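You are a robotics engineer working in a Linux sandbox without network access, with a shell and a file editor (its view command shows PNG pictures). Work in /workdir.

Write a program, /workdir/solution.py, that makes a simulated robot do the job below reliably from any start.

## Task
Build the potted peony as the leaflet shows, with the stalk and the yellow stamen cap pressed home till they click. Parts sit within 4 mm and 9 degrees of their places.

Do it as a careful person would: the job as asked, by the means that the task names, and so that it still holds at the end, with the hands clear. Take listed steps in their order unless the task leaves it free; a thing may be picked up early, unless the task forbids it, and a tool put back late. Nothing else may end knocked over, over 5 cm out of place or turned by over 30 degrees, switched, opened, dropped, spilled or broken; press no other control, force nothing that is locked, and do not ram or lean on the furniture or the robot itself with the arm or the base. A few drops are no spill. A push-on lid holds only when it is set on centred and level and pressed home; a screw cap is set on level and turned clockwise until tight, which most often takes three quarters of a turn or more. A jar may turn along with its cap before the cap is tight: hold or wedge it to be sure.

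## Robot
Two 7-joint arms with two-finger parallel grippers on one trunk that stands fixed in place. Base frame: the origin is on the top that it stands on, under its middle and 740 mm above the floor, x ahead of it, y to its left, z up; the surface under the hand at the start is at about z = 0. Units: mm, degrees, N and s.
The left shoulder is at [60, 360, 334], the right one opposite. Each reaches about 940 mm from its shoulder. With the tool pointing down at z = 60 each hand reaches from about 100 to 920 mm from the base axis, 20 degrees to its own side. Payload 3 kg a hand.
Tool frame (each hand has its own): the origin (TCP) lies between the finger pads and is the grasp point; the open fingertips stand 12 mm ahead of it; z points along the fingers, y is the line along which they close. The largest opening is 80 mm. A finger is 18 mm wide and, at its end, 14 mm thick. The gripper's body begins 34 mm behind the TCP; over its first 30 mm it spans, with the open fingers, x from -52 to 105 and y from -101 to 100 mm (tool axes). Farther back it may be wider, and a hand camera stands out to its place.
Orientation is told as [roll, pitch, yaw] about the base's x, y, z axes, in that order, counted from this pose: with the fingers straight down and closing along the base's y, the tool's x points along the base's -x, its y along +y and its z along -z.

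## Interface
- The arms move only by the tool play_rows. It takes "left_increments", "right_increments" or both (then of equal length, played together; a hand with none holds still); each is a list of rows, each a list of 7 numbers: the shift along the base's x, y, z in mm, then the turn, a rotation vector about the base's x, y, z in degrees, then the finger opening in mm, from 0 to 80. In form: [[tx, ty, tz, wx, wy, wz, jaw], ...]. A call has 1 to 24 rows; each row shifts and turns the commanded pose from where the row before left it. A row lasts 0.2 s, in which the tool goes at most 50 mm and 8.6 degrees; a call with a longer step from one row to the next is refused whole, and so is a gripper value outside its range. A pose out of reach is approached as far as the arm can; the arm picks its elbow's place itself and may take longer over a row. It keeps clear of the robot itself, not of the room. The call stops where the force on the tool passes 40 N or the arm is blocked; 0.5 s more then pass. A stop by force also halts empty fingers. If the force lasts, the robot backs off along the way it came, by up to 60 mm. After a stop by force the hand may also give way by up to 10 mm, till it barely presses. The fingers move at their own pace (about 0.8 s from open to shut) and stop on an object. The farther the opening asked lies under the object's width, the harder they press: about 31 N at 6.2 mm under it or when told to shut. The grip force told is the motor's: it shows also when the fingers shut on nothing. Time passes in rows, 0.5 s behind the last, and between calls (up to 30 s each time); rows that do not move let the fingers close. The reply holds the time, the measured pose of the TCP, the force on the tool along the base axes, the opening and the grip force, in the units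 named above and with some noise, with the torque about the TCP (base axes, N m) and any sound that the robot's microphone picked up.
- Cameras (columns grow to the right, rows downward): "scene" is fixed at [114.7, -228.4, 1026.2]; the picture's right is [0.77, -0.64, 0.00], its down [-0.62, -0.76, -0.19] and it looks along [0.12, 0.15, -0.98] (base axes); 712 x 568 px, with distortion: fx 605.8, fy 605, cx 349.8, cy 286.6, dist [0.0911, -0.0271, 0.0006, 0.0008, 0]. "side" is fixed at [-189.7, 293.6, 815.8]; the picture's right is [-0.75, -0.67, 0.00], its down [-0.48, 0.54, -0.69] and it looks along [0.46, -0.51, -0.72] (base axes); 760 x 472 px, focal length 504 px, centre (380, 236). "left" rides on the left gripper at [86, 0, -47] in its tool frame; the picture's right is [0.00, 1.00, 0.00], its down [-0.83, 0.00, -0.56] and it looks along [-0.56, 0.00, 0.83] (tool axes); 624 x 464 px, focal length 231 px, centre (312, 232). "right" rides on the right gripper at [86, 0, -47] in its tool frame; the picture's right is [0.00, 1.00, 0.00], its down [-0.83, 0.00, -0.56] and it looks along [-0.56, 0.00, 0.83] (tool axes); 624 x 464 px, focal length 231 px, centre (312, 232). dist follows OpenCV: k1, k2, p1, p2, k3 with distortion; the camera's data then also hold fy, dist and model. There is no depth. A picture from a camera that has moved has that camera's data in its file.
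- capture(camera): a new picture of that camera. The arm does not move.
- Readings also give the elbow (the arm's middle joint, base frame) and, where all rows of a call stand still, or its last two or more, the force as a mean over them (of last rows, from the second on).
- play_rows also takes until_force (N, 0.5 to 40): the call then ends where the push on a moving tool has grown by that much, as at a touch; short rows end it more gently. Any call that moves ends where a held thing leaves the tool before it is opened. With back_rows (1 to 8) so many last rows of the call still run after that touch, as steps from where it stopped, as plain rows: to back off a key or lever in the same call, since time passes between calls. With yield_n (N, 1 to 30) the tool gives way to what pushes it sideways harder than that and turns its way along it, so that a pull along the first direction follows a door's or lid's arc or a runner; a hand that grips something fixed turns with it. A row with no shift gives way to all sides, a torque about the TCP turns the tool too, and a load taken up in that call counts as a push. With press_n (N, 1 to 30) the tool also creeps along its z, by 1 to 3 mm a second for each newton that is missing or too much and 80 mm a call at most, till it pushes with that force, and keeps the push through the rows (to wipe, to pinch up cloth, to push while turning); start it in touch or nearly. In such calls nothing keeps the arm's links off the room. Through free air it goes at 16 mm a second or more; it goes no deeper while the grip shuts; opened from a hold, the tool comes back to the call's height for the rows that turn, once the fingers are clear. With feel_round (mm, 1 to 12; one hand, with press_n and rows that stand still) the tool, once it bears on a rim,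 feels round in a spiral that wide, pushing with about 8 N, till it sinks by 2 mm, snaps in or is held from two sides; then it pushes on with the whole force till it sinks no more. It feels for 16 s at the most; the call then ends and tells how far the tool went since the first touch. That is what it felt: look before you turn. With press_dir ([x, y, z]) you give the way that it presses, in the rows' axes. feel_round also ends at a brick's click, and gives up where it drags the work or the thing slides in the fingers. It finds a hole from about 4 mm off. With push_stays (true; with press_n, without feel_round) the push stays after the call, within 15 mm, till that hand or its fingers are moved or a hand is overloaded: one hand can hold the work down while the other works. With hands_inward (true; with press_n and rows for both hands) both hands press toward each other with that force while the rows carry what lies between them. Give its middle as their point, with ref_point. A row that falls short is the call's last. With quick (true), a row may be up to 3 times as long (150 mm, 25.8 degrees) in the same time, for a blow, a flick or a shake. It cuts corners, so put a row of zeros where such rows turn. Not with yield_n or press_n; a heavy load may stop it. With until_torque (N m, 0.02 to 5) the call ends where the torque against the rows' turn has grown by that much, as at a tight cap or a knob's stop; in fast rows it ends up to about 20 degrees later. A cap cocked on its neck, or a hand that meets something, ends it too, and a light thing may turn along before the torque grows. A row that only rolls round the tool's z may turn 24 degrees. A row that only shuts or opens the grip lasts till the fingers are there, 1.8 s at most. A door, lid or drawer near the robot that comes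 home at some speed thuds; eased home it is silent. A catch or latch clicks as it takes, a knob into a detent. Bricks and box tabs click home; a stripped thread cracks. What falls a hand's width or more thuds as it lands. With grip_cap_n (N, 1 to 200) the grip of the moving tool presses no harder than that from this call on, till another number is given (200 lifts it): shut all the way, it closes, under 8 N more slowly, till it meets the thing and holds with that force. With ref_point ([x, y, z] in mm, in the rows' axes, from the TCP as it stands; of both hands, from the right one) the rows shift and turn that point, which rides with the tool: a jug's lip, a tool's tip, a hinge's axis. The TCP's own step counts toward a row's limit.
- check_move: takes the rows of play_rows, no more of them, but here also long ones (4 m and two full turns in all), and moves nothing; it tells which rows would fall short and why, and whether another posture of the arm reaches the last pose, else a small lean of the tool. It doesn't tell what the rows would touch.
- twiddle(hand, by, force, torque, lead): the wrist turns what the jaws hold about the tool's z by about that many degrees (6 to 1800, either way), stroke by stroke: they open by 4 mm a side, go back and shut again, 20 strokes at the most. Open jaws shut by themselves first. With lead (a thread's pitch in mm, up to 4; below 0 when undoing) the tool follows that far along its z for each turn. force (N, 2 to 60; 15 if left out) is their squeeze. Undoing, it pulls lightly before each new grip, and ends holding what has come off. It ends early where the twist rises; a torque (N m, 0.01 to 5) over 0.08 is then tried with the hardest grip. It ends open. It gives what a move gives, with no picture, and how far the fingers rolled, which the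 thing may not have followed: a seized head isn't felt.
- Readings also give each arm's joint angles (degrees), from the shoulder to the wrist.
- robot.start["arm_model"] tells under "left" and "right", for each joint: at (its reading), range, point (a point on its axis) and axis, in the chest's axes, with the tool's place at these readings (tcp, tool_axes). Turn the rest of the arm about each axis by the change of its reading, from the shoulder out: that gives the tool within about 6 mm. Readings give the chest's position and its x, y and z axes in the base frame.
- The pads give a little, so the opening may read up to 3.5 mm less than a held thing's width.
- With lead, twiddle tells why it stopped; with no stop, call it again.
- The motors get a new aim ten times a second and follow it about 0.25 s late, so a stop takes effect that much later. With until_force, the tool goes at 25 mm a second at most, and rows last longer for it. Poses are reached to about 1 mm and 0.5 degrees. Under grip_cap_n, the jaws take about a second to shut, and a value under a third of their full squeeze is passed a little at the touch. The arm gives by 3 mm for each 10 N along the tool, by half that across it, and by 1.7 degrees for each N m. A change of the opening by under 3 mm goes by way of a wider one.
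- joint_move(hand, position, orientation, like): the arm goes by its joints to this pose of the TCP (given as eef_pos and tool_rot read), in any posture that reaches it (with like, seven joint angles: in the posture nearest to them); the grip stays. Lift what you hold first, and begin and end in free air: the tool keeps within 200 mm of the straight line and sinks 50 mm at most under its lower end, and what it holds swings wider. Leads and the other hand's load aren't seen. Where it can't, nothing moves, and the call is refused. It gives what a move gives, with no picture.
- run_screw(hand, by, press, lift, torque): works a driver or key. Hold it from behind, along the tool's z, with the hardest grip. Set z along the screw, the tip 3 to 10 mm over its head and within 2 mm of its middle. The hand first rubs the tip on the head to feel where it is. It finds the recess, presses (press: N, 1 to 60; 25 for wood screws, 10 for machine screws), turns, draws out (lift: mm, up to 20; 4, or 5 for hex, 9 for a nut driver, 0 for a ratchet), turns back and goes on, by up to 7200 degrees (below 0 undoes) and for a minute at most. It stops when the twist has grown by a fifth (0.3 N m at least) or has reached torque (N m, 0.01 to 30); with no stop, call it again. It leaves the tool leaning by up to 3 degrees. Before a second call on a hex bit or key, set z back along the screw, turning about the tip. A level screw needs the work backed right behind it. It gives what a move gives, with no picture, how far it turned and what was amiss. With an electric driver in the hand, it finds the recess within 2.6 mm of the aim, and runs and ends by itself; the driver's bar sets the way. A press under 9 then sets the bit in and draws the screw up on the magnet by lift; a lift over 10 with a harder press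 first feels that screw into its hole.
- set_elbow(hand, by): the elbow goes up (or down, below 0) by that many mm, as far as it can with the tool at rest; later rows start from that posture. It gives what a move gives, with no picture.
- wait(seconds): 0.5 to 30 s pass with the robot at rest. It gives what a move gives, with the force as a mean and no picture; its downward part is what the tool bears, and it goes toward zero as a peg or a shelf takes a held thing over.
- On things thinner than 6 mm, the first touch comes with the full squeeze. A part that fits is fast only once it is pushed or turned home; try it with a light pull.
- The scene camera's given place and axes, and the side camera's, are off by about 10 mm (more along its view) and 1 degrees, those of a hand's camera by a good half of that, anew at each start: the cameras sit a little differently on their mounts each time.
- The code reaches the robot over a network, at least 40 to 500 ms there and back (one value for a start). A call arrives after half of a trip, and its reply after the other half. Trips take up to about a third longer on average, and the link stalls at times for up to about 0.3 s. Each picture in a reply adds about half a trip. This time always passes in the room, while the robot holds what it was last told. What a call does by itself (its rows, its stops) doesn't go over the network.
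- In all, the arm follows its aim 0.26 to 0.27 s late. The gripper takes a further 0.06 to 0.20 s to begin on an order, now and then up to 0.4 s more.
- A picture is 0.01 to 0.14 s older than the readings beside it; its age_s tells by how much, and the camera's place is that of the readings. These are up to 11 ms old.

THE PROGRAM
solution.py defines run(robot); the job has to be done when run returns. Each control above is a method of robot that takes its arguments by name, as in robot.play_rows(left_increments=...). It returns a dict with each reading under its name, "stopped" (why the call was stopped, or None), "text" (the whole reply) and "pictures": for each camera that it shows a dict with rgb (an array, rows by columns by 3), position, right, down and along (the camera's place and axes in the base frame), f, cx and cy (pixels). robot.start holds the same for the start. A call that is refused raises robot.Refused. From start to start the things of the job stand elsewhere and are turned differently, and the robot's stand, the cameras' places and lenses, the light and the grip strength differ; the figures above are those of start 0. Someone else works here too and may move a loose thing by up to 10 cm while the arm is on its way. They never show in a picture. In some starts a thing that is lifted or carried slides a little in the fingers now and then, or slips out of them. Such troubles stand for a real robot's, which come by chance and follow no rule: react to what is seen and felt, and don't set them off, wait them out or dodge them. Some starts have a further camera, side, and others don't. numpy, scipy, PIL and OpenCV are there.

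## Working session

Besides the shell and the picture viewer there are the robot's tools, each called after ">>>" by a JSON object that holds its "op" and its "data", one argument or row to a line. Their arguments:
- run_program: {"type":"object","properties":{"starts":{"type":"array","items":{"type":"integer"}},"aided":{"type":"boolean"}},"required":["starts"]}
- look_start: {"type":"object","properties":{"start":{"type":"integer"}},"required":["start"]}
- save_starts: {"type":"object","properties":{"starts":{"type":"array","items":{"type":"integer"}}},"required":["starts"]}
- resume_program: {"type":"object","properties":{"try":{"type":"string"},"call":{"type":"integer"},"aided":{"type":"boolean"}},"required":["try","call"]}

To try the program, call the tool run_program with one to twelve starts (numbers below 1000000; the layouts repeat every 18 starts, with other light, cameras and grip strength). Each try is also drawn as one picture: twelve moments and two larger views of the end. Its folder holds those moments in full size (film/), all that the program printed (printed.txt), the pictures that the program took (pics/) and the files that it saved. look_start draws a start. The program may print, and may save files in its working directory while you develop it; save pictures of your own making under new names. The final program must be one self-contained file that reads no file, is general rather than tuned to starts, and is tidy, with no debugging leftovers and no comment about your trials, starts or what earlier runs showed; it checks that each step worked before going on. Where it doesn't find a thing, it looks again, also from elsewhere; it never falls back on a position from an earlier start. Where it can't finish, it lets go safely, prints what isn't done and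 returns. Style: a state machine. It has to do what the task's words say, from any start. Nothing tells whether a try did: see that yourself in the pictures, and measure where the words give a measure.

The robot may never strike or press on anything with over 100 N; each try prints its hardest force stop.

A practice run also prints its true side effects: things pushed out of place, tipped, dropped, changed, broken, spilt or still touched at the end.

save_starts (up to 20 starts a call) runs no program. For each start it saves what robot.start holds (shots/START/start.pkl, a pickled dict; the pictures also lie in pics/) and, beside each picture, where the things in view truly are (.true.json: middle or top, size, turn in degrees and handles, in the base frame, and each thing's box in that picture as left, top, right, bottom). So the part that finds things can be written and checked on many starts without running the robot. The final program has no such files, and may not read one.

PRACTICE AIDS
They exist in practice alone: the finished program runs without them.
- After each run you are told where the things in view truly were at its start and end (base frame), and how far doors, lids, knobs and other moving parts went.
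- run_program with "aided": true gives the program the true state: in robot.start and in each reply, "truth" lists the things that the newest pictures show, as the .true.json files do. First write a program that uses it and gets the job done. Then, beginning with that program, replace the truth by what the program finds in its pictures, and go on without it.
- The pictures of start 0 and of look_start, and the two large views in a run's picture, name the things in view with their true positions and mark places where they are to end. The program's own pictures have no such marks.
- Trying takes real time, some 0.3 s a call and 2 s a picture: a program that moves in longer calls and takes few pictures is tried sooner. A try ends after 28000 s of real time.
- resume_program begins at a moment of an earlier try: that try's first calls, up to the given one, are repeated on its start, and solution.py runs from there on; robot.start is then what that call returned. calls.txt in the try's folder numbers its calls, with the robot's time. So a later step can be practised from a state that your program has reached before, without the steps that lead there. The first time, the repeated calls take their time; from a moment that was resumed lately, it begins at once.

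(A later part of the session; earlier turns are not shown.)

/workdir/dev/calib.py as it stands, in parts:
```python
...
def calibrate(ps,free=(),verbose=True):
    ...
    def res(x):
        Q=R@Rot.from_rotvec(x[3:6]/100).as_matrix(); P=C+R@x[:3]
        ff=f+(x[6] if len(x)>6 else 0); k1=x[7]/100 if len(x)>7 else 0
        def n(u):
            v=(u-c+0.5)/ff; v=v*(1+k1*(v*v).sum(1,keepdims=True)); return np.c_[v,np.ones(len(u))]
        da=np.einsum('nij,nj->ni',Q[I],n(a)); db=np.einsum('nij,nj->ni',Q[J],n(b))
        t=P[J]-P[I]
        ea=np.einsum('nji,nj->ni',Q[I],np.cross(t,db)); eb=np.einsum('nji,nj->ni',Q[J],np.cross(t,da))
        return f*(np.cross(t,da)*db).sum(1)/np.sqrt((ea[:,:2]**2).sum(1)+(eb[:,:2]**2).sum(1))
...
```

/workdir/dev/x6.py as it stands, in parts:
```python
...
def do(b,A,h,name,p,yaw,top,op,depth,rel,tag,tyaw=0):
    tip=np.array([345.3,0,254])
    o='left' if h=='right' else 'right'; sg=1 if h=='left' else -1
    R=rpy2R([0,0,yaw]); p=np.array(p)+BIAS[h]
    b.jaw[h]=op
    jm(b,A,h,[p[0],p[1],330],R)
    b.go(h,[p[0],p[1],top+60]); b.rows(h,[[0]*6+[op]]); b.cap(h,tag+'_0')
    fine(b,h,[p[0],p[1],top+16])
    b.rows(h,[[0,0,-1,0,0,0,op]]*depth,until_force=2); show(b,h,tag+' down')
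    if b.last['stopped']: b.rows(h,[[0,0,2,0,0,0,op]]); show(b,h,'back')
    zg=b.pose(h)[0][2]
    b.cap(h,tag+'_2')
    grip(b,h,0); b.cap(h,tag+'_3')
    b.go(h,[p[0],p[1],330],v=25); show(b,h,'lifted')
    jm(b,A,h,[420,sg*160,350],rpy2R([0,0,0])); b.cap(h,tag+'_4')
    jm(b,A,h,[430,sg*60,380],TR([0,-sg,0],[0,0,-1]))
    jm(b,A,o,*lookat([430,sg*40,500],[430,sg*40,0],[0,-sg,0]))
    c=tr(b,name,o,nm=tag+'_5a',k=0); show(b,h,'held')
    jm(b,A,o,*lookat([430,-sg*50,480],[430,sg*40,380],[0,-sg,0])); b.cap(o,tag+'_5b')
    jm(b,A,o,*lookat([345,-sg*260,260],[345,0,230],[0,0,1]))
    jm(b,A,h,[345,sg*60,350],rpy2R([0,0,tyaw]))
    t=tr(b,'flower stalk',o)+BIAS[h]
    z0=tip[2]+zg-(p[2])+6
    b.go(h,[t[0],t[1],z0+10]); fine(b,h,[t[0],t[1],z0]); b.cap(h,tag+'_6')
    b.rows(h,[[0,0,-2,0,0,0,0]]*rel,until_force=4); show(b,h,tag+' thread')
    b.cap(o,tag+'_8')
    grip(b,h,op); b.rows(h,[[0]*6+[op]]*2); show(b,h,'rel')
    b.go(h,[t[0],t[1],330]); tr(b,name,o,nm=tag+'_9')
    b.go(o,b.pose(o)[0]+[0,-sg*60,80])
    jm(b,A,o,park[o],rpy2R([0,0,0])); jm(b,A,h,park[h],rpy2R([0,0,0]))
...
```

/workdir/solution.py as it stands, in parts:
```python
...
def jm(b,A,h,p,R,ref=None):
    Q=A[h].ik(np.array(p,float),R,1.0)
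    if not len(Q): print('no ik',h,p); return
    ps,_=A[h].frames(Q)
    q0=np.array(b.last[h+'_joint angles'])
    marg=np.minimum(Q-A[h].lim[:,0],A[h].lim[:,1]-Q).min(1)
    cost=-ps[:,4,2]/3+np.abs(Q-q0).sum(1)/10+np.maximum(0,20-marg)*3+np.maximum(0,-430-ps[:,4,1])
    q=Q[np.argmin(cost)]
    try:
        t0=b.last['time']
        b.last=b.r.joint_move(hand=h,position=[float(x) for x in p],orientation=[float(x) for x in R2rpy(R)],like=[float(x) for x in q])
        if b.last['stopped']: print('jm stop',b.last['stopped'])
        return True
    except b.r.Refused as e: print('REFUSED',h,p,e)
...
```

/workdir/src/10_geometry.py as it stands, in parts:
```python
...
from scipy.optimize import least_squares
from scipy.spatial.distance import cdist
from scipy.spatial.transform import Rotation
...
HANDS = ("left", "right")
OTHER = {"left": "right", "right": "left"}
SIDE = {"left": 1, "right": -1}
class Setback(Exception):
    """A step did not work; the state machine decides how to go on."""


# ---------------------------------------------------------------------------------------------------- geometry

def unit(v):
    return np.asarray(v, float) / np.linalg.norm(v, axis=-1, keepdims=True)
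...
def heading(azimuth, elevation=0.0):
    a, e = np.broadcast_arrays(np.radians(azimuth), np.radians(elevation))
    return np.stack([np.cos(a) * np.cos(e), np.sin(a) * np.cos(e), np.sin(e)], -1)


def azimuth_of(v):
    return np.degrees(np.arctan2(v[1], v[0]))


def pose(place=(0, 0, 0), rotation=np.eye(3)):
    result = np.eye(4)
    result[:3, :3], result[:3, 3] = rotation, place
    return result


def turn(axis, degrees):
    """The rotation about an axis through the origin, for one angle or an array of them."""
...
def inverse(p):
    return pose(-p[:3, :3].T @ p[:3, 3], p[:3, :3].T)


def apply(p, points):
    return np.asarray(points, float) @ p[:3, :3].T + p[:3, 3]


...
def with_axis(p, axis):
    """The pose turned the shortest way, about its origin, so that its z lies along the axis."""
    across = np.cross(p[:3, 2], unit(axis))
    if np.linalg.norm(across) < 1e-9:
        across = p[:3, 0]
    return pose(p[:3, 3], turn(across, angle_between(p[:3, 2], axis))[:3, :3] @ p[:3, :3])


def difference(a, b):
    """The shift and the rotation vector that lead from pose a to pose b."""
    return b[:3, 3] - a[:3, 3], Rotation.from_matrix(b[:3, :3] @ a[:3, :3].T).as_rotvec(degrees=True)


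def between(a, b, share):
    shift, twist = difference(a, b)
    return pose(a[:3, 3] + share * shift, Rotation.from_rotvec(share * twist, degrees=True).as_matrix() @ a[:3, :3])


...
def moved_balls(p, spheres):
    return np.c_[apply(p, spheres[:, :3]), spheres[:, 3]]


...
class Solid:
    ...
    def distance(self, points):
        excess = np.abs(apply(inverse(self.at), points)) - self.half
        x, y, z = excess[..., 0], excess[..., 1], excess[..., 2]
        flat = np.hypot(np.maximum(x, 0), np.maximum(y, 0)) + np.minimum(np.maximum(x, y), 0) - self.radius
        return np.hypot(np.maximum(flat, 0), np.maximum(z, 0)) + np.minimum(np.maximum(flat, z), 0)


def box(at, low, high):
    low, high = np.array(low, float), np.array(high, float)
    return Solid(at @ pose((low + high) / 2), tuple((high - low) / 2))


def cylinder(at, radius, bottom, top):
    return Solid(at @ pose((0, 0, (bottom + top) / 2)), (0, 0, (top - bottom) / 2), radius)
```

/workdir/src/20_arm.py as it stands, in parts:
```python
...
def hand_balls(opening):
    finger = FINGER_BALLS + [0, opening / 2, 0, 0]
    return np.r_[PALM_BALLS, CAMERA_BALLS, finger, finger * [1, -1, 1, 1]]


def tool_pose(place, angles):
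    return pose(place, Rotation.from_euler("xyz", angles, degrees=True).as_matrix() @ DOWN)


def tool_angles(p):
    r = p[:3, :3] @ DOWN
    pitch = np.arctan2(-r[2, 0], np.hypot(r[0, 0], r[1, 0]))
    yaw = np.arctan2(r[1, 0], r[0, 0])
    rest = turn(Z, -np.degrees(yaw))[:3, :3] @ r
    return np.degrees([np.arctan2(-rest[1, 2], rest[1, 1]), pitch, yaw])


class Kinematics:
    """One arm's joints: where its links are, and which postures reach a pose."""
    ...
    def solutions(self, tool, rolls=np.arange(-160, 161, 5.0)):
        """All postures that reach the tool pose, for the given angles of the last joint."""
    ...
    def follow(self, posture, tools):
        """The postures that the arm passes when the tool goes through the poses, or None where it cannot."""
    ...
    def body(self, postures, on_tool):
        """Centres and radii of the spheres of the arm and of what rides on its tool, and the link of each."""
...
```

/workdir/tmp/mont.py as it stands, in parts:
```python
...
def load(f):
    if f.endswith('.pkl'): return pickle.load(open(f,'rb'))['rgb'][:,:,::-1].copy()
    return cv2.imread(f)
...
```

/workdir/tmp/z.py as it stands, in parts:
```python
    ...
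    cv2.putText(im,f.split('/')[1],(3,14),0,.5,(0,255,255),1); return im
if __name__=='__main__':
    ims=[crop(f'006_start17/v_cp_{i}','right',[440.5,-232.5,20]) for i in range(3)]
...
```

View /workdir/tmp/a.png

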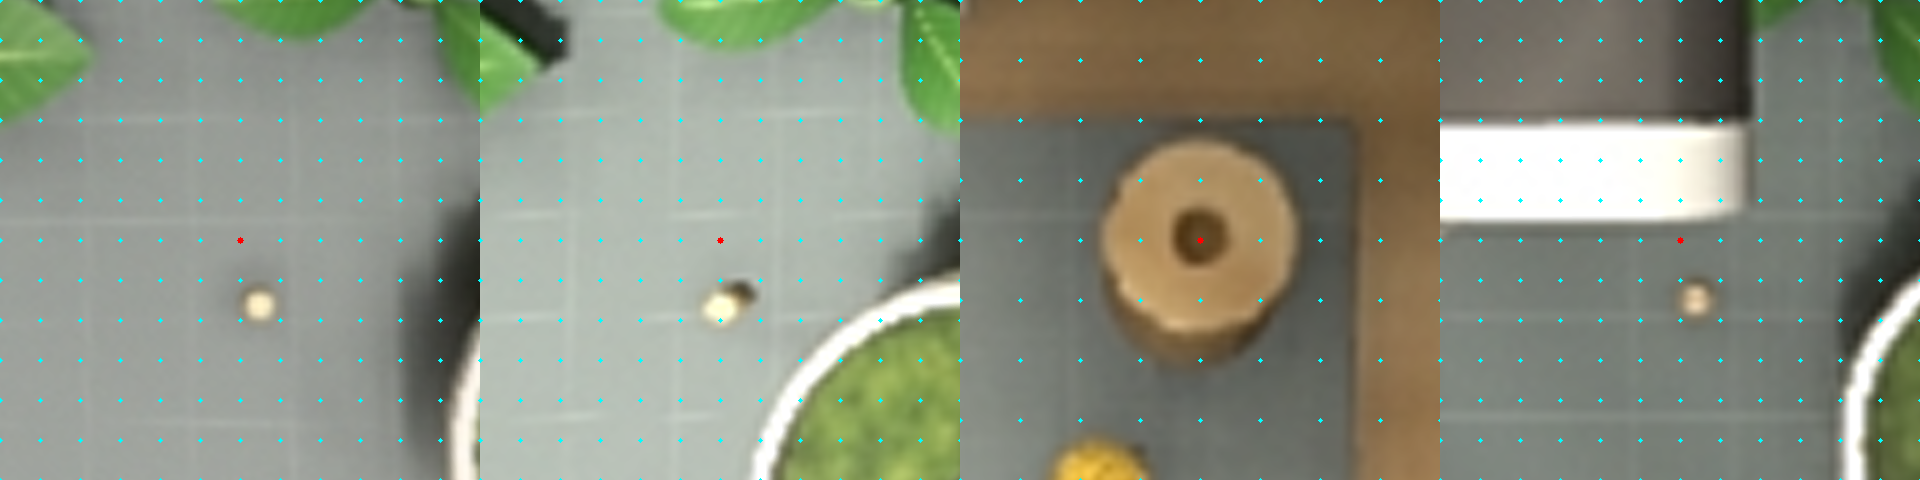

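```bash
cd /workdir && cat > src/30_camera.py <<'EOF'
# ---------------------------------------------------------------------------------------------------- hand cameras

LENS = pose((86, 0, -47), turn(Y, -34.15)[:3, :3] @ np.array([Y, -X, Z]).T)


class Picture:
    """A picture of a hand camera. The camera's pose has x to the right, y down and z along the view."""

    def __init__(self, hand, data, mount_error):
        self.hand, self.rgb, self.focal = hand, data["rgb"], data["f"]
        self.centre = np.array([data["cx"], data["cy"]]) - 0.5
        axes = Rotation.from_matrix(np.array([data["right"], data["down"], data["along"]]).T)
        self.stated = pose(data["position"], axes.as_matrix())
        self.camera = self.stated @ mount_error
        self.blockers = np.zeros((0, 4))

    @property
    def eye(self):
        return self.camera[:3, 3]

    def project(self, points):
        local = apply(inverse(self.camera), points)
        return local[..., :2] / np.maximum(local[..., 2:], 1e-3) * self.focal + self.centre

    def rays(self, pixels):
        return np.c_[(pixels - self.centre) / self.focal, np.ones(len(pixels))]

    def frames(self, pixels, border=3):
        size = np.array(self.rgb.shape[1::-1])
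        return ((pixels >= border) & (pixels <= size - 1 - border)).all(-1)

    def shows(self, points):
        return self.frames(self.project(points)) & in_sight(self.eye, points, self.blockers)


def in_sight(eye, points, blockers):
    """Which of the points no sphere hides from the eye."""
    rays = np.reshape(points, (-1, 3)) - eye
    length = np.linalg.norm(rays, axis=1, keepdims=True)
    offsets = blockers[:, :3] - eye
    along = rays / length @ offsets.T
    nearest = np.clip(along, 0, length)
    hidden = (offsets ** 2).sum(1) - 2 * nearest * along + nearest ** 2 < blockers[:, 3] ** 2
    return ~hidden.any(1).reshape(np.shape(points)[:-1])


def sample(image, pixels):
    flat = np.reshape(pixels, (-1, 2)).astype(np.float32)
    padded = np.resize(flat, (len(flat) // 1024 + 1, 1024, 2))
    values = cv2.remap(image, padded, None, cv2.INTER_LINEAR, borderMode=cv2.BORDER_REPLICATE)
    return values.reshape((-1,) + image.shape[2:])[:len(flat)].reshape(np.shape(pixels)[:-1] + image.shape[2:])


def viewing_pose(eye, target, roll, lift):
    """The tool pose that puts the camera at the eye, with the target so many degrees over the picture's middle."""
    camera = with_axis(pose(eye, DOWN) @ turn(Z, 90.0), np.subtract(target, eye))
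    return camera @ turn(Z, -float(roll)) @ turn(X, -float(lift)) @ inverse(LENS)


def matched_features(pictures):
    """Rays, each in its camera's axes, to the features that pairs of pictures share, and the pairs' numbers."""
    sift = cv2.SIFT_create(900, contrastThreshold=0.02, enable_precise_upscale=True)
    found = [sift.detectAndCompute(cv2.cvtColor(p.rgb, cv2.COLOR_RGB2GRAY), None) for p in pictures]
    pairs, first, second = [], [], []
    for i, j in itertools.combinations(range(len(pictures)), 2):
        if min(len(found[i][0]), len(found[j][0])) < 2:
            continue
        for best, runner_up in cv2.BFMatcher().knnMatch(found[i][1], found[j][1], k=2):
            a, b = found[i][0][best.queryIdx].pt, found[j][0][best.trainIdx].pt
            if best.distance < 0.7 * runner_up.distance and np.hypot(a[0] - b[0], a[1] - b[1]) > 4:
                pairs.append((i, j))
                first.append(pictures[i].rays(np.array([a]))[0])
                second.append(pictures[j].rays(np.array([b]))[0])
    return np.array(pairs), np.array(first), np.array(second)


def calibrate(pictures):
    """How far each camera sits off its stated place: the errors that make the rays to shared features meet."""
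    pairs, first, second = matched_features(pictures)
    if len(pairs) < 200:
        raise Setback("too few features to calibrate the cameras")

    def errors(x):
        return {hand: pose(v[:3], Rotation.from_rotvec(v[3:] / 100).as_matrix())
                for hand, v in zip(HANDS, x.reshape(2, 6))}

    def misses(x):
        cameras = np.array([p.stated @ errors(x)[p.hand] for p in pictures])
        a, b = cameras[pairs[:, 0]], cameras[pairs[:, 1]]
        ray_a, ray_b = np.einsum("nij,nj->ni", a[:, :3, :3], first), np.einsum("nij,nj->ni", b[:, :3, :3], second)
        baseline = b[:, :3, 3] - a[:, :3, 3]
        line_a = np.einsum("nji,nj->ni", a[:, :3, :2], np.cross(baseline, ray_b))
        line_b = np.einsum("nji,nj->ni", b[:, :3, :2], np.cross(baseline, ray_a))
        scale = np.sqrt((line_a ** 2).sum(1) + (line_b ** 2).sum(1))
        return pictures[0].focal * (np.cross(baseline, ray_a) * ray_b).sum(1) / scale

    x = np.zeros(12)
    for tolerance in 3, 1, 0.3:
        x = least_squares(misses, x, loss="cauchy", f_scale=tolerance).x
    dbg("calibration", len(pairs), (np.abs(misses(x)) < 0.5).mean(), x)  #DBG
    if (np.abs(misses(x)) < 0.7).mean() < 0.35:
        raise Setback("the cameras' pictures do not agree")
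    return errors(x)


EOF
cat > src/40_motion.py <<'EOF'
# ---------------------------------------------------------------------------------------------------- the room

MAT_HALF = np.array([145, 280])
MAT_TOP = 8
HOLDER = np.array([115, -250, 0])
PEGS = [(5, 85, 0), (85, 70, 0)]
FAR = 3000


def robot_stand():
    base = pose()
    return [cylinder(base, 60, 0, 50), box(base, (-90, -32, 0), (74, 32, 145)), cylinder(base, 26, 0, 1200)]


def walls(mat):
    return [box(mat, (375, -FAR, 0), (FAR, FAR, FAR)), box(mat, (-FAR, -FAR, 0), (FAR, -635, FAR)),
            box(mat, (170, -FAR, 680), (FAR, FAR, FAR))]


def leaflet_frame(mat):
    return mat @ pose((158, 5, 0)) @ turn(Y, 29.5)


def furniture(mat):
    """What stands round the mat: walls and shelf, the leaflet on its stand, the basket and the folded shirts."""
    return walls(mat) + [box(leaflet_frame(mat), (0, -221, 0), (25, 221, 315)),
                         box(mat, (165, -216, 0), (375, 226, 25)), box(mat, (300, -216, 0), (375, 226, 270)),
                         box(mat, (-10, -620, 0), (270, -341, 76)), box(mat, (-15, 298, 0), (195, 540, 50))]


def table_and_mat(mat):
    return [box(pose(), (-FAR, -FAR, -FAR), (FAR, FAR, 0)), box(mat, (*(-MAT_HALF - 2), 0), (*(MAT_HALF + 2), MAT_TOP)),
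            cylinder(mat @ pose(HOLDER), 19, 0, 38)] + [cylinder(mat @ pose(peg), 6, 0, 24) for peg in PEGS]


def unknown_room():
    """What to keep out of before the mat has been seen."""
    base = pose()
    return [box(base, (-FAR, -FAR, -FAR), (FAR, FAR, 0)), box(base, (250, -FAR, 0), (FAR, FAR, 270)),
            box(base, (690, -FAR, 0), (FAR, FAR, FAR)), box(base, (-FAR, -FAR, 0), (FAR, -540, FAR)),
            box(base, (485, -FAR, 680), (FAR, FAR, FAR))]


# ---------------------------------------------------------------------------------------------------- moving

ARM_ROOM = 10
TRAVEL_ROOM = 16
WIDE_OPEN = 80.0


@dataclass
class Option:
    """A way to do something: the tool travels to the first pose, and slides through the others."""
    cost: float
    path: list
    opening: float = WIDE_OPEN
    detail: object = None
    hand: str = None
    posture: np.ndarray = None


class Arms:
    """Both arms: their readings, collision checks, planning and motion."""

    def __init__(self, robot):
        self.robot = robot
        self.reply = robot.start
        self.kinematics = {hand: Kinematics(hand, robot.start) for hand in HANDS}
        self.jaws = dict.fromkeys(HANDS, WIDE_OPEN)
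        self.mount_error = dict.fromkeys(HANDS, pose())
        self.reading_error = dict.fromkeys(HANDS, np.zeros(3))
        self.load = dict.fromkeys(HANDS, np.zeros((0, 4)))
        self.room = unknown_room()
        self.things = {}
        self.sounds = []
        self.random = np.random.default_rng(0)

    # readings

    def posture(self, hand):
        return np.array(self.reply[hand + "_joint angles"], float)

    def tool(self, hand):
        return tool_pose(self.reply[hand + "_eef_pos"] - self.reading_error[hand], self.reply[hand + "_tool_rot"])

    def opening(self, hand):
        return self.reply[hand + "_opening"]

    def note(self, reply):
        self.reply = reply
        self.sounds.append(str(reply.get("heard") or ""))
        return reply["stopped"]

    def spheres(self, hand, posture=None, opening=None):
        posture = self.posture(hand) if posture is None else posture
        centres, radii, _ = self.kinematics[hand].body(posture, self.on_tool(hand, opening))
        return np.c_[centres[0], radii]

    def on_tool(self, hand, opening=None):
        return np.r_[hand_balls(self.opening(hand) if opening is None else opening), self.load[hand]]

    def capture(self, hand):
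        picture = Picture(hand, self.robot.capture(camera=hand)["pictures"][hand], self.mount_error[hand])
        picture.tool = self.tool(hand)
        fingers = moved_balls(picture.tool, hand_balls(self.opening(hand))[-2 * len(FINGER_BALLS):])
        other = self.spheres(OTHER[hand])
        picture.blockers = np.r_[fingers, other[:len(other) - len(self.load[OTHER[hand]])]]
        dbg_picture(picture)  #DBG
        return picture

    # collision checks

    def solids(self, ignore=()):
        return robot_stand() + self.room + [s for name, shape in self.things.items() if name not in ignore
                                            for s in shape]

    def hand_gaps(self, tools, spheres, ignore=()):
        """The least distance from spheres on the tool to the surroundings, for each tool pose."""
        tools = np.asarray(tools)
        centres = spheres[:, :3] @ tools[:, :3, :3].transpose(0, 2, 1) + tools[:, None, :3, 3]
        return np.min([(s.distance(centres) - spheres[:, 3]).min(1) for s in self.solids(ignore)], 0)

    def gaps(self, hand, postures, on_tool, ignore=(), other=None):
        """The least room that the arm has to the surroundings, the other arm and itself, for each posture."""
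        centres, radii, links = self.kinematics[hand].body(postures, on_tool)
        other = self.spheres(OTHER[hand]) if other is None else other
        moving = links >= 2
        points, sizes = centres[:, moving], radii[moving] + ARM_ROOM * (links[moving] < 7)
        room = [(s.distance(points) - sizes).min(1) for s in self.solids(ignore)]
        to_other = (cdist(points.reshape(-1, 3), other[:, :3]) - other[:, 3]).min(1).reshape(len(points), -1)
        room.append((to_other - radii[moving]).min(1) - 8)
        for near, far, allowance in (links <= 2, links >= 5, -5), (links == 5, links == 8, 16):
            apart = np.linalg.norm(centres[:, near, None] - centres[:, None, far], axis=-1)
            room.append((apart - radii[near, None] - radii[far]).min((1, 2)) + allowance)
        return np.min(room, 0)

    # planning

    def posture_costs(self, hand, postures):
        slack = self.kinematics[hand].slack(postures)
        travel = np.abs(postures - self.posture(hand)) @ JOINT_LEVERS / 120
        return travel + 1.5 * np.maximum(0, 18 - slack) + np.abs(postures[:, 2]) / 10

    def ranked(self, hand, options, ignore=(), other=None, enough=6, snug=0.5):
        """The options that the arm can carry out, each with its posture, the best first.

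        The things to ignore count at the first pose only, and the load only there.
        """
        found, arm = [], self.kinematics[hand]
        for option in sorted(options, key=lambda o: o.cost):
            if len(found) >= enough:
                break
            bare, loaded = hand_balls(option.opening), self.on_tool(hand, option.opening)
            steps = [between(a, b, s) for a, b in zip(option.path, option.path[1:]) for s in (1 / 3, 2 / 3, 1)]
            if self.hand_gaps(option.path[:1], loaded)[0] < 6 or steps and self.hand_gaps(steps, bare, ignore).min() < snug:
                continue
            postures = arm.solutions(option.path[0])
            if not len(postures):
                continue
            costs = self.posture_costs(hand, postures)
            cheap = np.argsort(costs)[:60]
            postures, gaps = postures[cheap], self.gaps(hand, postures[cheap], loaded, other=other)
            costs = costs[cheap] + 0.4 * np.maximum(0, 30 - gaps)
            for k in [k for k in np.argsort(costs) if gaps[k] > 5][:12:3]:
                passed = arm.follow(postures[k], steps)
                if not steps or passed is not None and self.gaps(hand, passed, bare, ignore, other).min() >= snug:
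                    strain = 1.5 * max(0, 12 - arm.slack(passed).min()) if steps else 0
                    found.append(Option(option.cost + costs[k] + strain, option.path, option.opening, option.detail,
                                        hand, postures[k]))
                    break
        return sorted(found, key=lambda o: o.cost)

    def route(self, hand, goal):
        """Postures that lead to the goal with straight joint moves, from a roadmap that is checked lazily."""
        arm, on_tool, start = self.kinematics[hand], self.on_tool(hand), self.posture(hand)
        ends = self.gaps(hand, np.array([start, goal]), on_tool) - 2

        def clear(nodes, a, b):
            length = np.abs(nodes[a] - nodes[b]) @ JOINT_LEVERS
            for count in 9, int(length / 16) + 3:
                share = np.linspace(0, 1, count)
                need = np.full(count, float(TRAVEL_ROOM))
                for node, way in (a, share), (b, 1 - share):
                    if node < 2:
                        need = np.minimum(need, ends[node] + 0.04 * way * length)
                if (self.gaps(hand, nodes[a] + share[:, None] * (nodes[b] - nodes[a]), on_tool) < need).any():
                    return False
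            return True

        if clear([start, goal], 0, 1):
            return [goal]
        for count in 150, 500:
            share = np.clip(self.random.uniform(-0.3, 1.3, (count, 1)), 0, 1)
            spread = self.random.uniform(4, 35, (count, 1)) * [1, 1, 1, 1, 1.5, 1.2, 1.5]
            nodes = start + share * (goal - start) + self.random.normal(size=(count, 7)) * spread
            nodes = np.clip(nodes, arm.low + 6, arm.high - 6)
            nodes = np.r_[[start, goal], nodes[self.gaps(hand, nodes, on_tool) > TRAVEL_ROOM + 10]]
            lengths, checked = cdist(nodes * JOINT_LEVERS, nodes * JOINT_LEVERS) + 150, set()
            for _ in range(count):
                cost, before = dijkstra(lengths, directed=False, indices=1, return_predecessors=True)
                if np.isinf(cost[0]):
                    break
                way = [0]
                while way[-1] != 1:
                    way.append(before[way[-1]])
                for a, b in zip(way, way[1:]):
                    if (a, b) not in checked and not clear(nodes, a, b):
                        lengths[a, b] = lengths[b, a] = 0
                        break
                    checked.add((a, b))
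                else:
                    return list(nodes[way[1:]])
        return None

    # motion

    def joint_move(self, hand, goal):
        """A straight joint move, halved until the tool's way is too plain for the robot to choose another."""
        start = self.posture(hand)
        way = self.kinematics[hand].frames(np.linspace(start, goal, 12))[:, -1, :3, 3]
        swing = np.linalg.norm(way - np.linspace(way[0], way[-1], 12), axis=1).max()
        if swing > 110 or min(way[0, 2], way[-1, 2]) - way[:, 2].min() > 25:
            self.joint_move(hand, (start + goal) / 2)
            return self.joint_move(hand, goal)
        tool = self.kinematics[hand].tool(goal)
        try:
            stopped = self.note(self.robot.joint_move(
                hand=hand, position=(tool[:3, 3] + self.reading_error[hand]).tolist(),
                orientation=tool_angles(tool).tolist(), like=goal.tolist()))
        except self.robot.Refused as refusal:
            dbg("refused", refusal)  #DBG
            raise Refusal(str(refusal)) from refusal
        dbg_joints(hand, goal, self.posture(hand))  #DBG
        if stopped:
            raise Setback(f"the {hand} arm was stopped on its way: {stopped}")

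    def travel(self, options):
        """Takes an arm to the start of the first of the ranked options that it can get to."""
        for option in options[:5]:
            route = self.route(option.hand, option.posture)
            if route is None:
                dbg("no route")  #DBG
                continue
            try:
                for posture in route:
                    self.joint_move(option.hand, posture)
            except Refusal:
                continue
            return option
        raise Setback("no free way for the arm")

    def rows(self, hand, steps, **limits):
        """Plays steps of shift and turn, with the jaws as last told; tells why they were stopped."""
        rows = [[*map(float, step), self.jaws[hand]] for step in steps]
        for first in range(0, len(rows), 24):
            if self.note(self.robot.play_rows(**{hand + "_increments": rows[first:first + 24]}, **limits)):
                break
        return self.reply["stopped"]

    def slide(self, hand, goal, pace=15.0, **limits):
        """Moves the tool in a straight line, by so many mm a row."""
        shift, twist = difference(self.tool(hand), goal)
        count = int(max(np.linalg.norm(shift) / pace, np.linalg.norm(twist) / 5)) + 1
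        return self.rows(hand, [np.r_[shift, twist] / count] * count, **limits)

    def settle(self, hand, goal):
        """Slides to the goal and takes out what is left of the distance."""
        for _ in range(3):
            stopped = self.slide(hand, goal)
            if stopped:
                raise Setback(f"the {hand} hand was stopped: {stopped}")
            shift, twist = difference(self.tool(hand), goal)
            if np.linalg.norm(shift) < 0.45 and np.linalg.norm(twist) < 0.4:
                return
        if np.linalg.norm(shift) > 2:
            raise Setback(f"the {hand} hand fell short")

    def rest(self, hand, count=1):
        return self.rows(hand, [np.zeros(6)] * count)

    def set_jaws(self, hand, opening):
        if opening != self.jaws[hand] or opening > self.opening(hand) + 2:
            self.jaws[hand] = float(opening)
            self.rest(hand)

    def park(self, hand):
        homes = [Option(k, [tool_pose((x, SIDE[hand] * y, z), (0, 0, 0))])
                 for k, (x, y, z) in enumerate([(360, 370, 400), (400, 330, 420), (420, 380, 380)])]
        if all(np.linalg.norm(self.tool(hand)[:3, 3] - home.path[0][:3, 3]) > 5 for home in homes):
            self.travel(self.ranked(hand, homes))

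    def look(self, hand, views, **limits):
        """Takes a picture from the best of the views that can be reached."""
        self.travel(self.ranked(hand, views, **limits))
        self.rest(hand)
        return self.capture(hand)


EOF
python3 - <<'EOF'
s=open('/workdir/src/10_geometry.py').read()
s=s.replace("from scipy.spatial.distance","from scipy.sparse.csgraph import dijkstra\nfrom scipy.spatial.distance")
s=s.replace('''how to go on."""
''','''how to go on."""


class Refusal(Setback):
    """The robot would not make a move, and stands where it stood."""
''')
open('/workdir/src/10_geometry.py','w').write(s)
EOF
cat > src/dev_tail.py <<'EOF'


# ---- development only
import pickle, time, os
np.set_printoptions(suppress=True, precision=1, linewidth=200)
_state = {"n": 0, "robot": None, "truth": {}}


def _fmt(a):
    if isinstance(a, (float, np.floating)): return "%.2f" % a
    if isinstance(a, np.ndarray) and a.shape == (4, 4): return "%s z%s" % (np.round(a[:3, 3], 1), np.array2string(a[:3, 2], precision=3))
    return str(a)


def dbg(*a):
    r = _state["robot"]
    print("[%s c%s]" % (r.time if r else "", r.calls if r else ""), *[_fmt(x) for x in a], flush=True)


def dbg_picture(p):
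    _state["n"] += 1
    p.number = _state["n"]
    r = _state["robot"]
    if r is None or not r.save: return
    d = {k: v for k, v in p.__dict__.items() if k != "rgb"}
    d["png"] = cv2.imencode(".png", p.rgb)[1]
    d["truth"] = r.truth
    pickle.dump(d, open("p%03d.pkl" % p.number, "wb"))


def dbg_dump(tag, **k):
    r = _state["robot"]
    if r is None or not r.save: return
    _state["d"] = _state.get("d", 0) + 1
    k["tag"] = tag
    if "pictures" in k:
        k["cameras"] = [p.camera for p in k["pictures"]]
        k["pictures"] = [p.number for p in k["pictures"]]
    k["truth"] = list(_state["truth"].values())
    pickle.dump(k, open("d%03d.pkl" % _state["d"], "wb"))


def dbg_joints(hand, goal, got):
    if np.abs(goal - got).max() > 5: dbg("joints off", hand, goal, got - goal)


class Spy:
    def __init__(s, robot, save=True):
        s.r, s.start, s.Refused, s.time, s.calls, s.truth, s.save = robot, robot.start, robot.Refused, 0, 0, robot.start.get("truth"), save
        s.keep(s.truth)

    def keep(s, truth):
        seen = {}
        for t in truth or []:
            seen.setdefault(t["name"], []).append(t)
        for n, ts in seen.items():
            for t in ts:
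                key = (n, tuple(t["centre"])) if n in ("stem sleeve", "folded teal t-shirt") else n
                _state["truth"][key] = t

    def __getattr__(s, name):
        def call(**k):
            s.calls += 1
            o = getattr(s.r, name)(**k)
            s.time = o.get("time", s.time)
            if name == "capture": s.truth = o.get("truth"); s.keep(s.truth)
            if o.get("heard"): dbg("heard", o["heard"])
            if o.get("stopped") and "as much as was asked" not in o["stopped"]: dbg("STOPPED", name, o["stopped"][:110], o.get("hardest press of base, trunk or arm so far"))
            return o
        return call


_run = run


def run(robot):
    _state["robot"] = Spy(robot)
    t = time.process_time()
    try:
        _run(_state["robot"])
    finally:
        dbg("cpu", time.process_time() - t, "pictures", _state["n"])
EOF
cat > build.py <<'EOF'
import sys,glob,re
mode=sys.argv[1]
extra=sys.argv[2:]
files=sorted(glob.glob('/workdir/src/[0-9]*.py'))
s=''.join(open(f).read() for f in files)
if mode=='final':
    s=''.join(l for l in s.splitlines(True) if not l.rstrip().endswith('#DBG'))
    open('/workdir/solution.py','w').write(s.rstrip('\n')+'\n')
else:
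    s+=''.join(open(f).read() for f in extra)+open('/workdir/src/dev_tail.py').read()
    open('/workdir/solution.py' if mode=='dev' else '/workdir/tmp/prog.py','w').write(s)
compile(s,'solution','exec')
EOF
```

```text
(no output)
```

```bash
cd /workdir && python3 - <<'EOF'
s=open('/workdir/src/30_camera.py').read()
s=s.replace('''in_sight(self.eye, points, self.blockers)

''','''in_sight(self.eye, points, self.blockers)

    def log_colours(self, blur):
        return np.log(cv2.GaussianBlur(self.rgb.astype(np.float32), (0, 0), blur) + 6)

    def laid_on(self, points, image):
        """The image's values at points on the table; NaN where the robot hides them or they are out of view."""
        rows, columns = np.mgrid[2:image.shape[0]:4, 2:image.shape[1]:4]
        far = apply(self.camera, 2000 * self.rays(np.c_[columns.ravel(), rows.ravel()]))
        free = in_sight(self.eye, far, self.blockers).reshape(rows.shape).astype(np.float32)
        pixels = self.project(points)
        values = sample(image, pixels)
        values[~self.frames(pixels) | (sample(free, (pixels - 2) / 4) < 0.99)] = np.nan
        return values

''',1)
open('/workdir/src/30_camera.py','w').write(s)
EOF
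cat > src/50_survey.py <<'EOF'
# ---------------------------------------------------------------------------------------------------- the overview

def table_grid(step, height):
    xs, ys = np.arange(-40, 760, step), np.arange(-620, 620, step)
    return np.stack(np.broadcast_arrays(xs[:, None], ys[None, :], float(height)), -1)


def middle_of(layers):
    """The median over the pictures that show a place; NaN where none does."""
    ordered, count = np.sort(layers, 0), np.isfinite(layers).sum(0)
    return np.take_along_axis(ordered, np.maximum(count - 1, 0)[None] // 2, 0)[0]


def find_mat(pictures):
    """The pose of the blue-grey mat's middle on the wooden table."""
    step = 2.5
    grid = table_grid(step, MAT_TOP)
    layers = []
    for picture in pictures:
        colours = picture.log_colours(0.8)
        layers.append(picture.laid_on(grid, colours[..., 2] - colours[..., 0]))
    blueness = np.clip(middle_of(np.array(layers)), -0.55, 0.1)
    blueness = np.nan_to_num(blueness - np.nanmean(blueness)).astype(np.float32)
    offsets = np.stack(np.broadcast_arrays(np.arange(-76, 77)[:, None], np.arange(-128, 129)[None, :], 0), -1) * step
    best = 0, None
    for yaw in np.arange(-6, 6.1, 1.0):
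        beyond = (np.abs(apply(turn(Z, -yaw), offsets))[..., :2] - MAT_HALF).max(-1)
        kernel = (-np.clip(beyond / step, -1, 1) * (np.abs(beyond) < 15)).astype(np.float32)
        score = cv2.filter2D(blueness, -1, 2 * kernel / np.abs(kernel).sum(), borderType=cv2.BORDER_CONSTANT)
        if score.max() > best[0]:
            best = score.max(), pose(grid[np.unravel_index(score.argmax(), score.shape)] * [1, 1, 0]) @ turn(Z, yaw)
    dbg("mat", best[0], best[1], azimuth_of(best[1][:3, 0]))  #DBG
    if best[0] < 0.08:
        raise Setback("the mat is not to be seen")
    return best[1]


def overviews(eye, target, roll):
    """Views of the target from about this eye, with about this roll."""
    return [Option(abs(twist) / 3 + rise / 4 + lift / 4, [viewing_pose(eye + rise * Z, target, roll + twist, lift)])
            for twist in (0, -20, 20, -45, 45, -80, 80) for rise in (0, 50) for lift in (0, 20)]


# Eye and target for the left hand in the mat's frame, and the camera's roll; the right hand's are mirrored.
TABLE_VIEWS = [((-110, 210, 400), (-120, 230, 0), 0), ((-120, 50, 400), (-150, 50, 0), -25),
               ((70, 250, 400), (80, 250, 0), 25), ((60, 60, 400), (60, 60, 0), -20)]
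LEAFLET_VIEWS = [((40, 90, 330), (230, 20, 130), 0), ((130, 0, 380), (210, 0, 100), -75),
                 ((60, 200, 340), (220, 40, 120), 80), ((150, 110, 390), (200, 30, 90), 150)]


def survey_views(hand, mat, views):
    mirror = np.array([1, SIDE[hand], 1])
    return [overviews(apply(mat, eye * mirror), apply(mat, target * mirror), roll * SIDE[hand])
            for eye, target, roll in views]


def reading_error(pictures):
    """How far the told tool position lies off the one that the cameras' places go by."""
    terms = np.concatenate([np.c_[np.eye(3), -p.tool[:3, :3]] for p in pictures])
    gaps = np.concatenate([p.tool[:3, 3] - p.stated[:3, 3] + p.tool[:3, :3] @ LENS[:3, 3] for p in pictures])
    return np.linalg.solve(terms.T @ terms + np.diag([0, 0, 0, 0.02, 0.02, 0.02]), terms.T @ gaps)[:3]


EOF
cat > src/dev_collect.py <<'EOF'
def close_views(target, azimuths, tilt=27, reach=125):
    return [Option(c + abs(lift - 15) / 6 + abs(t - tilt) / 2 + (d - reach) / 4,
                   [viewing_pose(target + heading(az, 90 - t) * d, target, roll, lift)])
            for az, c in azimuths for t in (tilt, tilt + 13) for d in (reach, reach + 45) for roll in range(-150, 181, 30) for lift in (15, 30)]


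def run(robot):
    arms = Arms(robot)
    t0 = time.time()
    rows = {}
    for hand in HANDS:
        p = arms.tool(hand)[:3, 3]
        arms.slide(hand, pose((p[0], p[1], 400), DOWN), 40)
        arms.slide(hand, pose((400, SIDE[hand] * 330, 420), DOWN), 45)
    first = [arms.capture(h) for h in HANDS]
    mat = find_mat(first)
    arms.room = table_and_mat(mat) + furniture(mat)
    arms.things["unseen"] = [box(mat, (-400, -500, 0), (300, 500, 100)), cylinder(mat @ pose(HOLDER), 40, 0, 235)]
    pictures = list(first)
    for hand in HANDS:
        for views in survey_views(hand, mat, TABLE_VIEWS + LEAFLET_VIEWS):
            try:
                pictures.append(arms.look(hand, views))
            except Setback as e:
                dbg("view failed", e)
        arms.park(hand)
    arms.mount_error = calibrate(pictures)
    for p in pictures:
        p.camera = p.stated @ arms.mount_error[p.hand]
    arms.reading_error = {h: reading_error([p for p in pictures if p.hand == h]) for h in HANDS}
    dbg("reading", arms.reading_error)
    mat = find_mat(pictures)
    dbg_dump("survey", pictures=pictures, mat=mat)
    arms.room = table_and_mat(mat) + furniture(mat)
    R = {"weighted pot": (50, 75), "large leaf spray": (75, 30), "small leaf spray": (55, 30), "stem sleeve": (14, 27), "calyx": (28, 25), "large petal ring": (55, 40),
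         "medium petal ring": (45, 42), "small petal ring": (30, 42), "flower stalk": (15, 215), "stamen cap": (13, 22)}
    truth = [t for t in _state["truth"].values() if t["name"] in R]
    arms.things = {i: [cylinder(pose(t["centre"][:2] + [t["foot_top_z"][0]]), R[t["name"]][0], 0, R[t["name"]][1])] for i, t in enumerate(truth)}
    for hand in HANDS:
        for t in truth:
            c = np.array(t["centre"])
            if (c[1] > 0) != (hand == "left"): continue
            if t["name"] in ("flower stalk", "weighted pot"): c[2] = t["foot_top_z"][1] - 5
            if "spray" in t["name"]: c -= heading(t["yaw"]) * (17 if "large" in t["name"] else 12)
            try:
                ps = [arms.look(hand, close_views(c, [(a, 0) for a in range(0, 360, 45)]))]
                a0 = azimuth_of(ps[0].eye - c)
                ps.append(arms.look(hand, close_views(c, [(a0 + a, k) for a, k in ((110, 0), (-110, 0), (150, 2), (-150, 2), (75, 8), (-75, 8))])))
                dbg_dump("close", pictures=ps, thing=t, target=c)
                dbg(t["name"], t["centre"], hand, [((p.eye - c).round().tolist()) for p in ps], time.time() - t0)
            except Setback as e:
                dbg("FAILED", t["name"], t["centre"], e)
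        arms.park(hand)
EOF
cat > tmp/fake.py <<'EOF'
"""kinematic stand-in for the robot, to catch plain bugs offline"""
import pickle,sys,json,glob,numpy as np
def make(P,s):
    class Fake:
        class Refused(Exception): pass
        def __init__(f):
            f.start=pickle.load(open(f'/workdir/shots/{s}/start.pkl','rb')); f.K={h:P['Kinematics'](h,f.start) for h in P['HANDS']}
            f.q={h:np.array(f.start[h+'_joint angles']) for h in P['HANDS']}; f.op={h:80 for h in P['HANDS']}; f.t=0
            tr=[]
            for g in glob.glob(f'/workdir/shots/{s}/pics/*.true.json'):
                t=json.load(open(g)); tr+=t if isinstance(t,list) else t['things']
            f.start['truth']=tr
        def reply(f):
            f.t+=1; o={'stopped':None,'time':f.t}
            for h in f.q:
                T=f.K[h].tool(f.q[h]); o[h+'_eef_pos']=T[:3,3].tolist(); o[h+'_tool_rot']=P['tool_angles'](T).tolist(); o[h+'_joint angles']=f.q[h].tolist(); o[h+'_opening']=f.op[h]; o[h+'_force']=[0,0,0]
            return o
        def joint_move(f,hand,position,orientation,like): f.q[hand]=np.array(like); return f.reply()
        def play_rows(f,**k):
            for h in f.q:
                for r in k.get(h+'_increments',[]):
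                    T=f.K[h].tool(f.q[h]); T=P['pose'](T[:3,3]+r[:3],P['Rotation'].from_rotvec(r[3:6],degrees=True).as_matrix()@T[:3,:3]); q=f.K[h].follow(f.q[h],[T]); f.op[h]=r[6]
                    if q is None: print('fake: rows fell short'); break
                    f.q[h]=q[0]
            return f.reply()
        def capture(f,camera):
            C=f.K[camera].tool(f.q[camera])@P['LENS']; p=dict(f.start['pictures'][camera]); p.update(position=C[:3,3],right=C[:3,0],down=C[:3,1],along=C[:3,2])
            return {'pictures':{camera:p},'truth':None}
    return Fake()
if __name__=='__main__':
    P={}; exec(open('/workdir/tmp/prog.py').read(),P); s=int(sys.argv[1]); f=make(P,s)
    print(P['LENS'].round(2))
    st=[t for t in f.start['truth'] if t['name']=='flower stalk'][0]['centre']
    P['find_mat']=lambda p:P['pose']((st[0]-116,st[1]+251,0)); P['calibrate']=lambda p:dict.fromkeys(P['HANDS'],np.eye(4))
    P['_state']['robot']=P['Spy'](f,save=False); P['_run'](P['_state']['robot'])
EOF
python3 build.py lib src/dev_collect.py && time python3 tmp/fake.py 6
```

```text
[[  0.   -0.8  -0.6  86. ]
 [  1.    0.    0.    0. ]
 [  0.   -0.6   0.8 -47. ]
 [  0.    0.    0.    1. ]]
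[39 c57] reading {'left': array([ 0., -0., -0.]), 'right': array([ 0., -0., -0.])}
[43 c63] weighted pot [448.0, 93.0, 41.0] left [[57.0, -0.0, 111.0], [-19.0, 53.0, 111.0]] 5.80
[48 c70] large leaf spray [430.0, 280.0, 18.0] left [[57.0, -0.0, 111.0], [-19.0, 53.0, 111.0]] 7.04
[53 c77] stem sleeve [443.0, 184.0, 21.0] left [[-0.0, 57.0, 111.0], [-53.0, -19.0, 111.0]] 8.44
[59 c85] stem sleeve [168.0, 74.0, 13.0] left [[57.0, -0.0, 111.0], [-19.0, -53.0, 111.0]] 10.16
[64 c92] small leaf spray [290.0, 337.0, 18.0] left [[40.0, 40.0, 111.0], [-51.0, 24.0, 111.0]] 12.12
[69 c99] calyx [172.0, 242.0, 7.0] left [[40.0, 40.0, 111.0], [24.0, -51.0, 111.0]] 13.86
[74 c106] small petal ring [248.0, 84.0, 22.0] left [[57.0, 0.0, 111.0], [-19.0, 53.0, 111.0]] 15.31
[81 c115] large petal ring [435.0, -40.0, 24.0] right [[57.0, 0.0, 111.0], [-19.0, 53.0, 111.0]] 16.95
[85 c121] medium petal ring [170.0, -210.0, 16.0] right [[57.0, -0.0, 111.0], [-19.0, 53.0, 111.0]] 18.31
[89 c127] flower stalk [482.0, -151.0, 113.0] right [[57.0, -0.0, 111.0], [-19.0, 53.0, 111.0]] 19.46
[96 c136] stamen cap [601.0, -142.0, 10.0] right [[40.0, -40.0, 111.0], [-55.0, -95.0, 130.0]] 30.60
real	0m32.229s
user	0m31.513s
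sys	0m0.521s
```

```bash
cd /workdir && python3 build.py dev src/dev_collect.py
```

```text
(no output)
```

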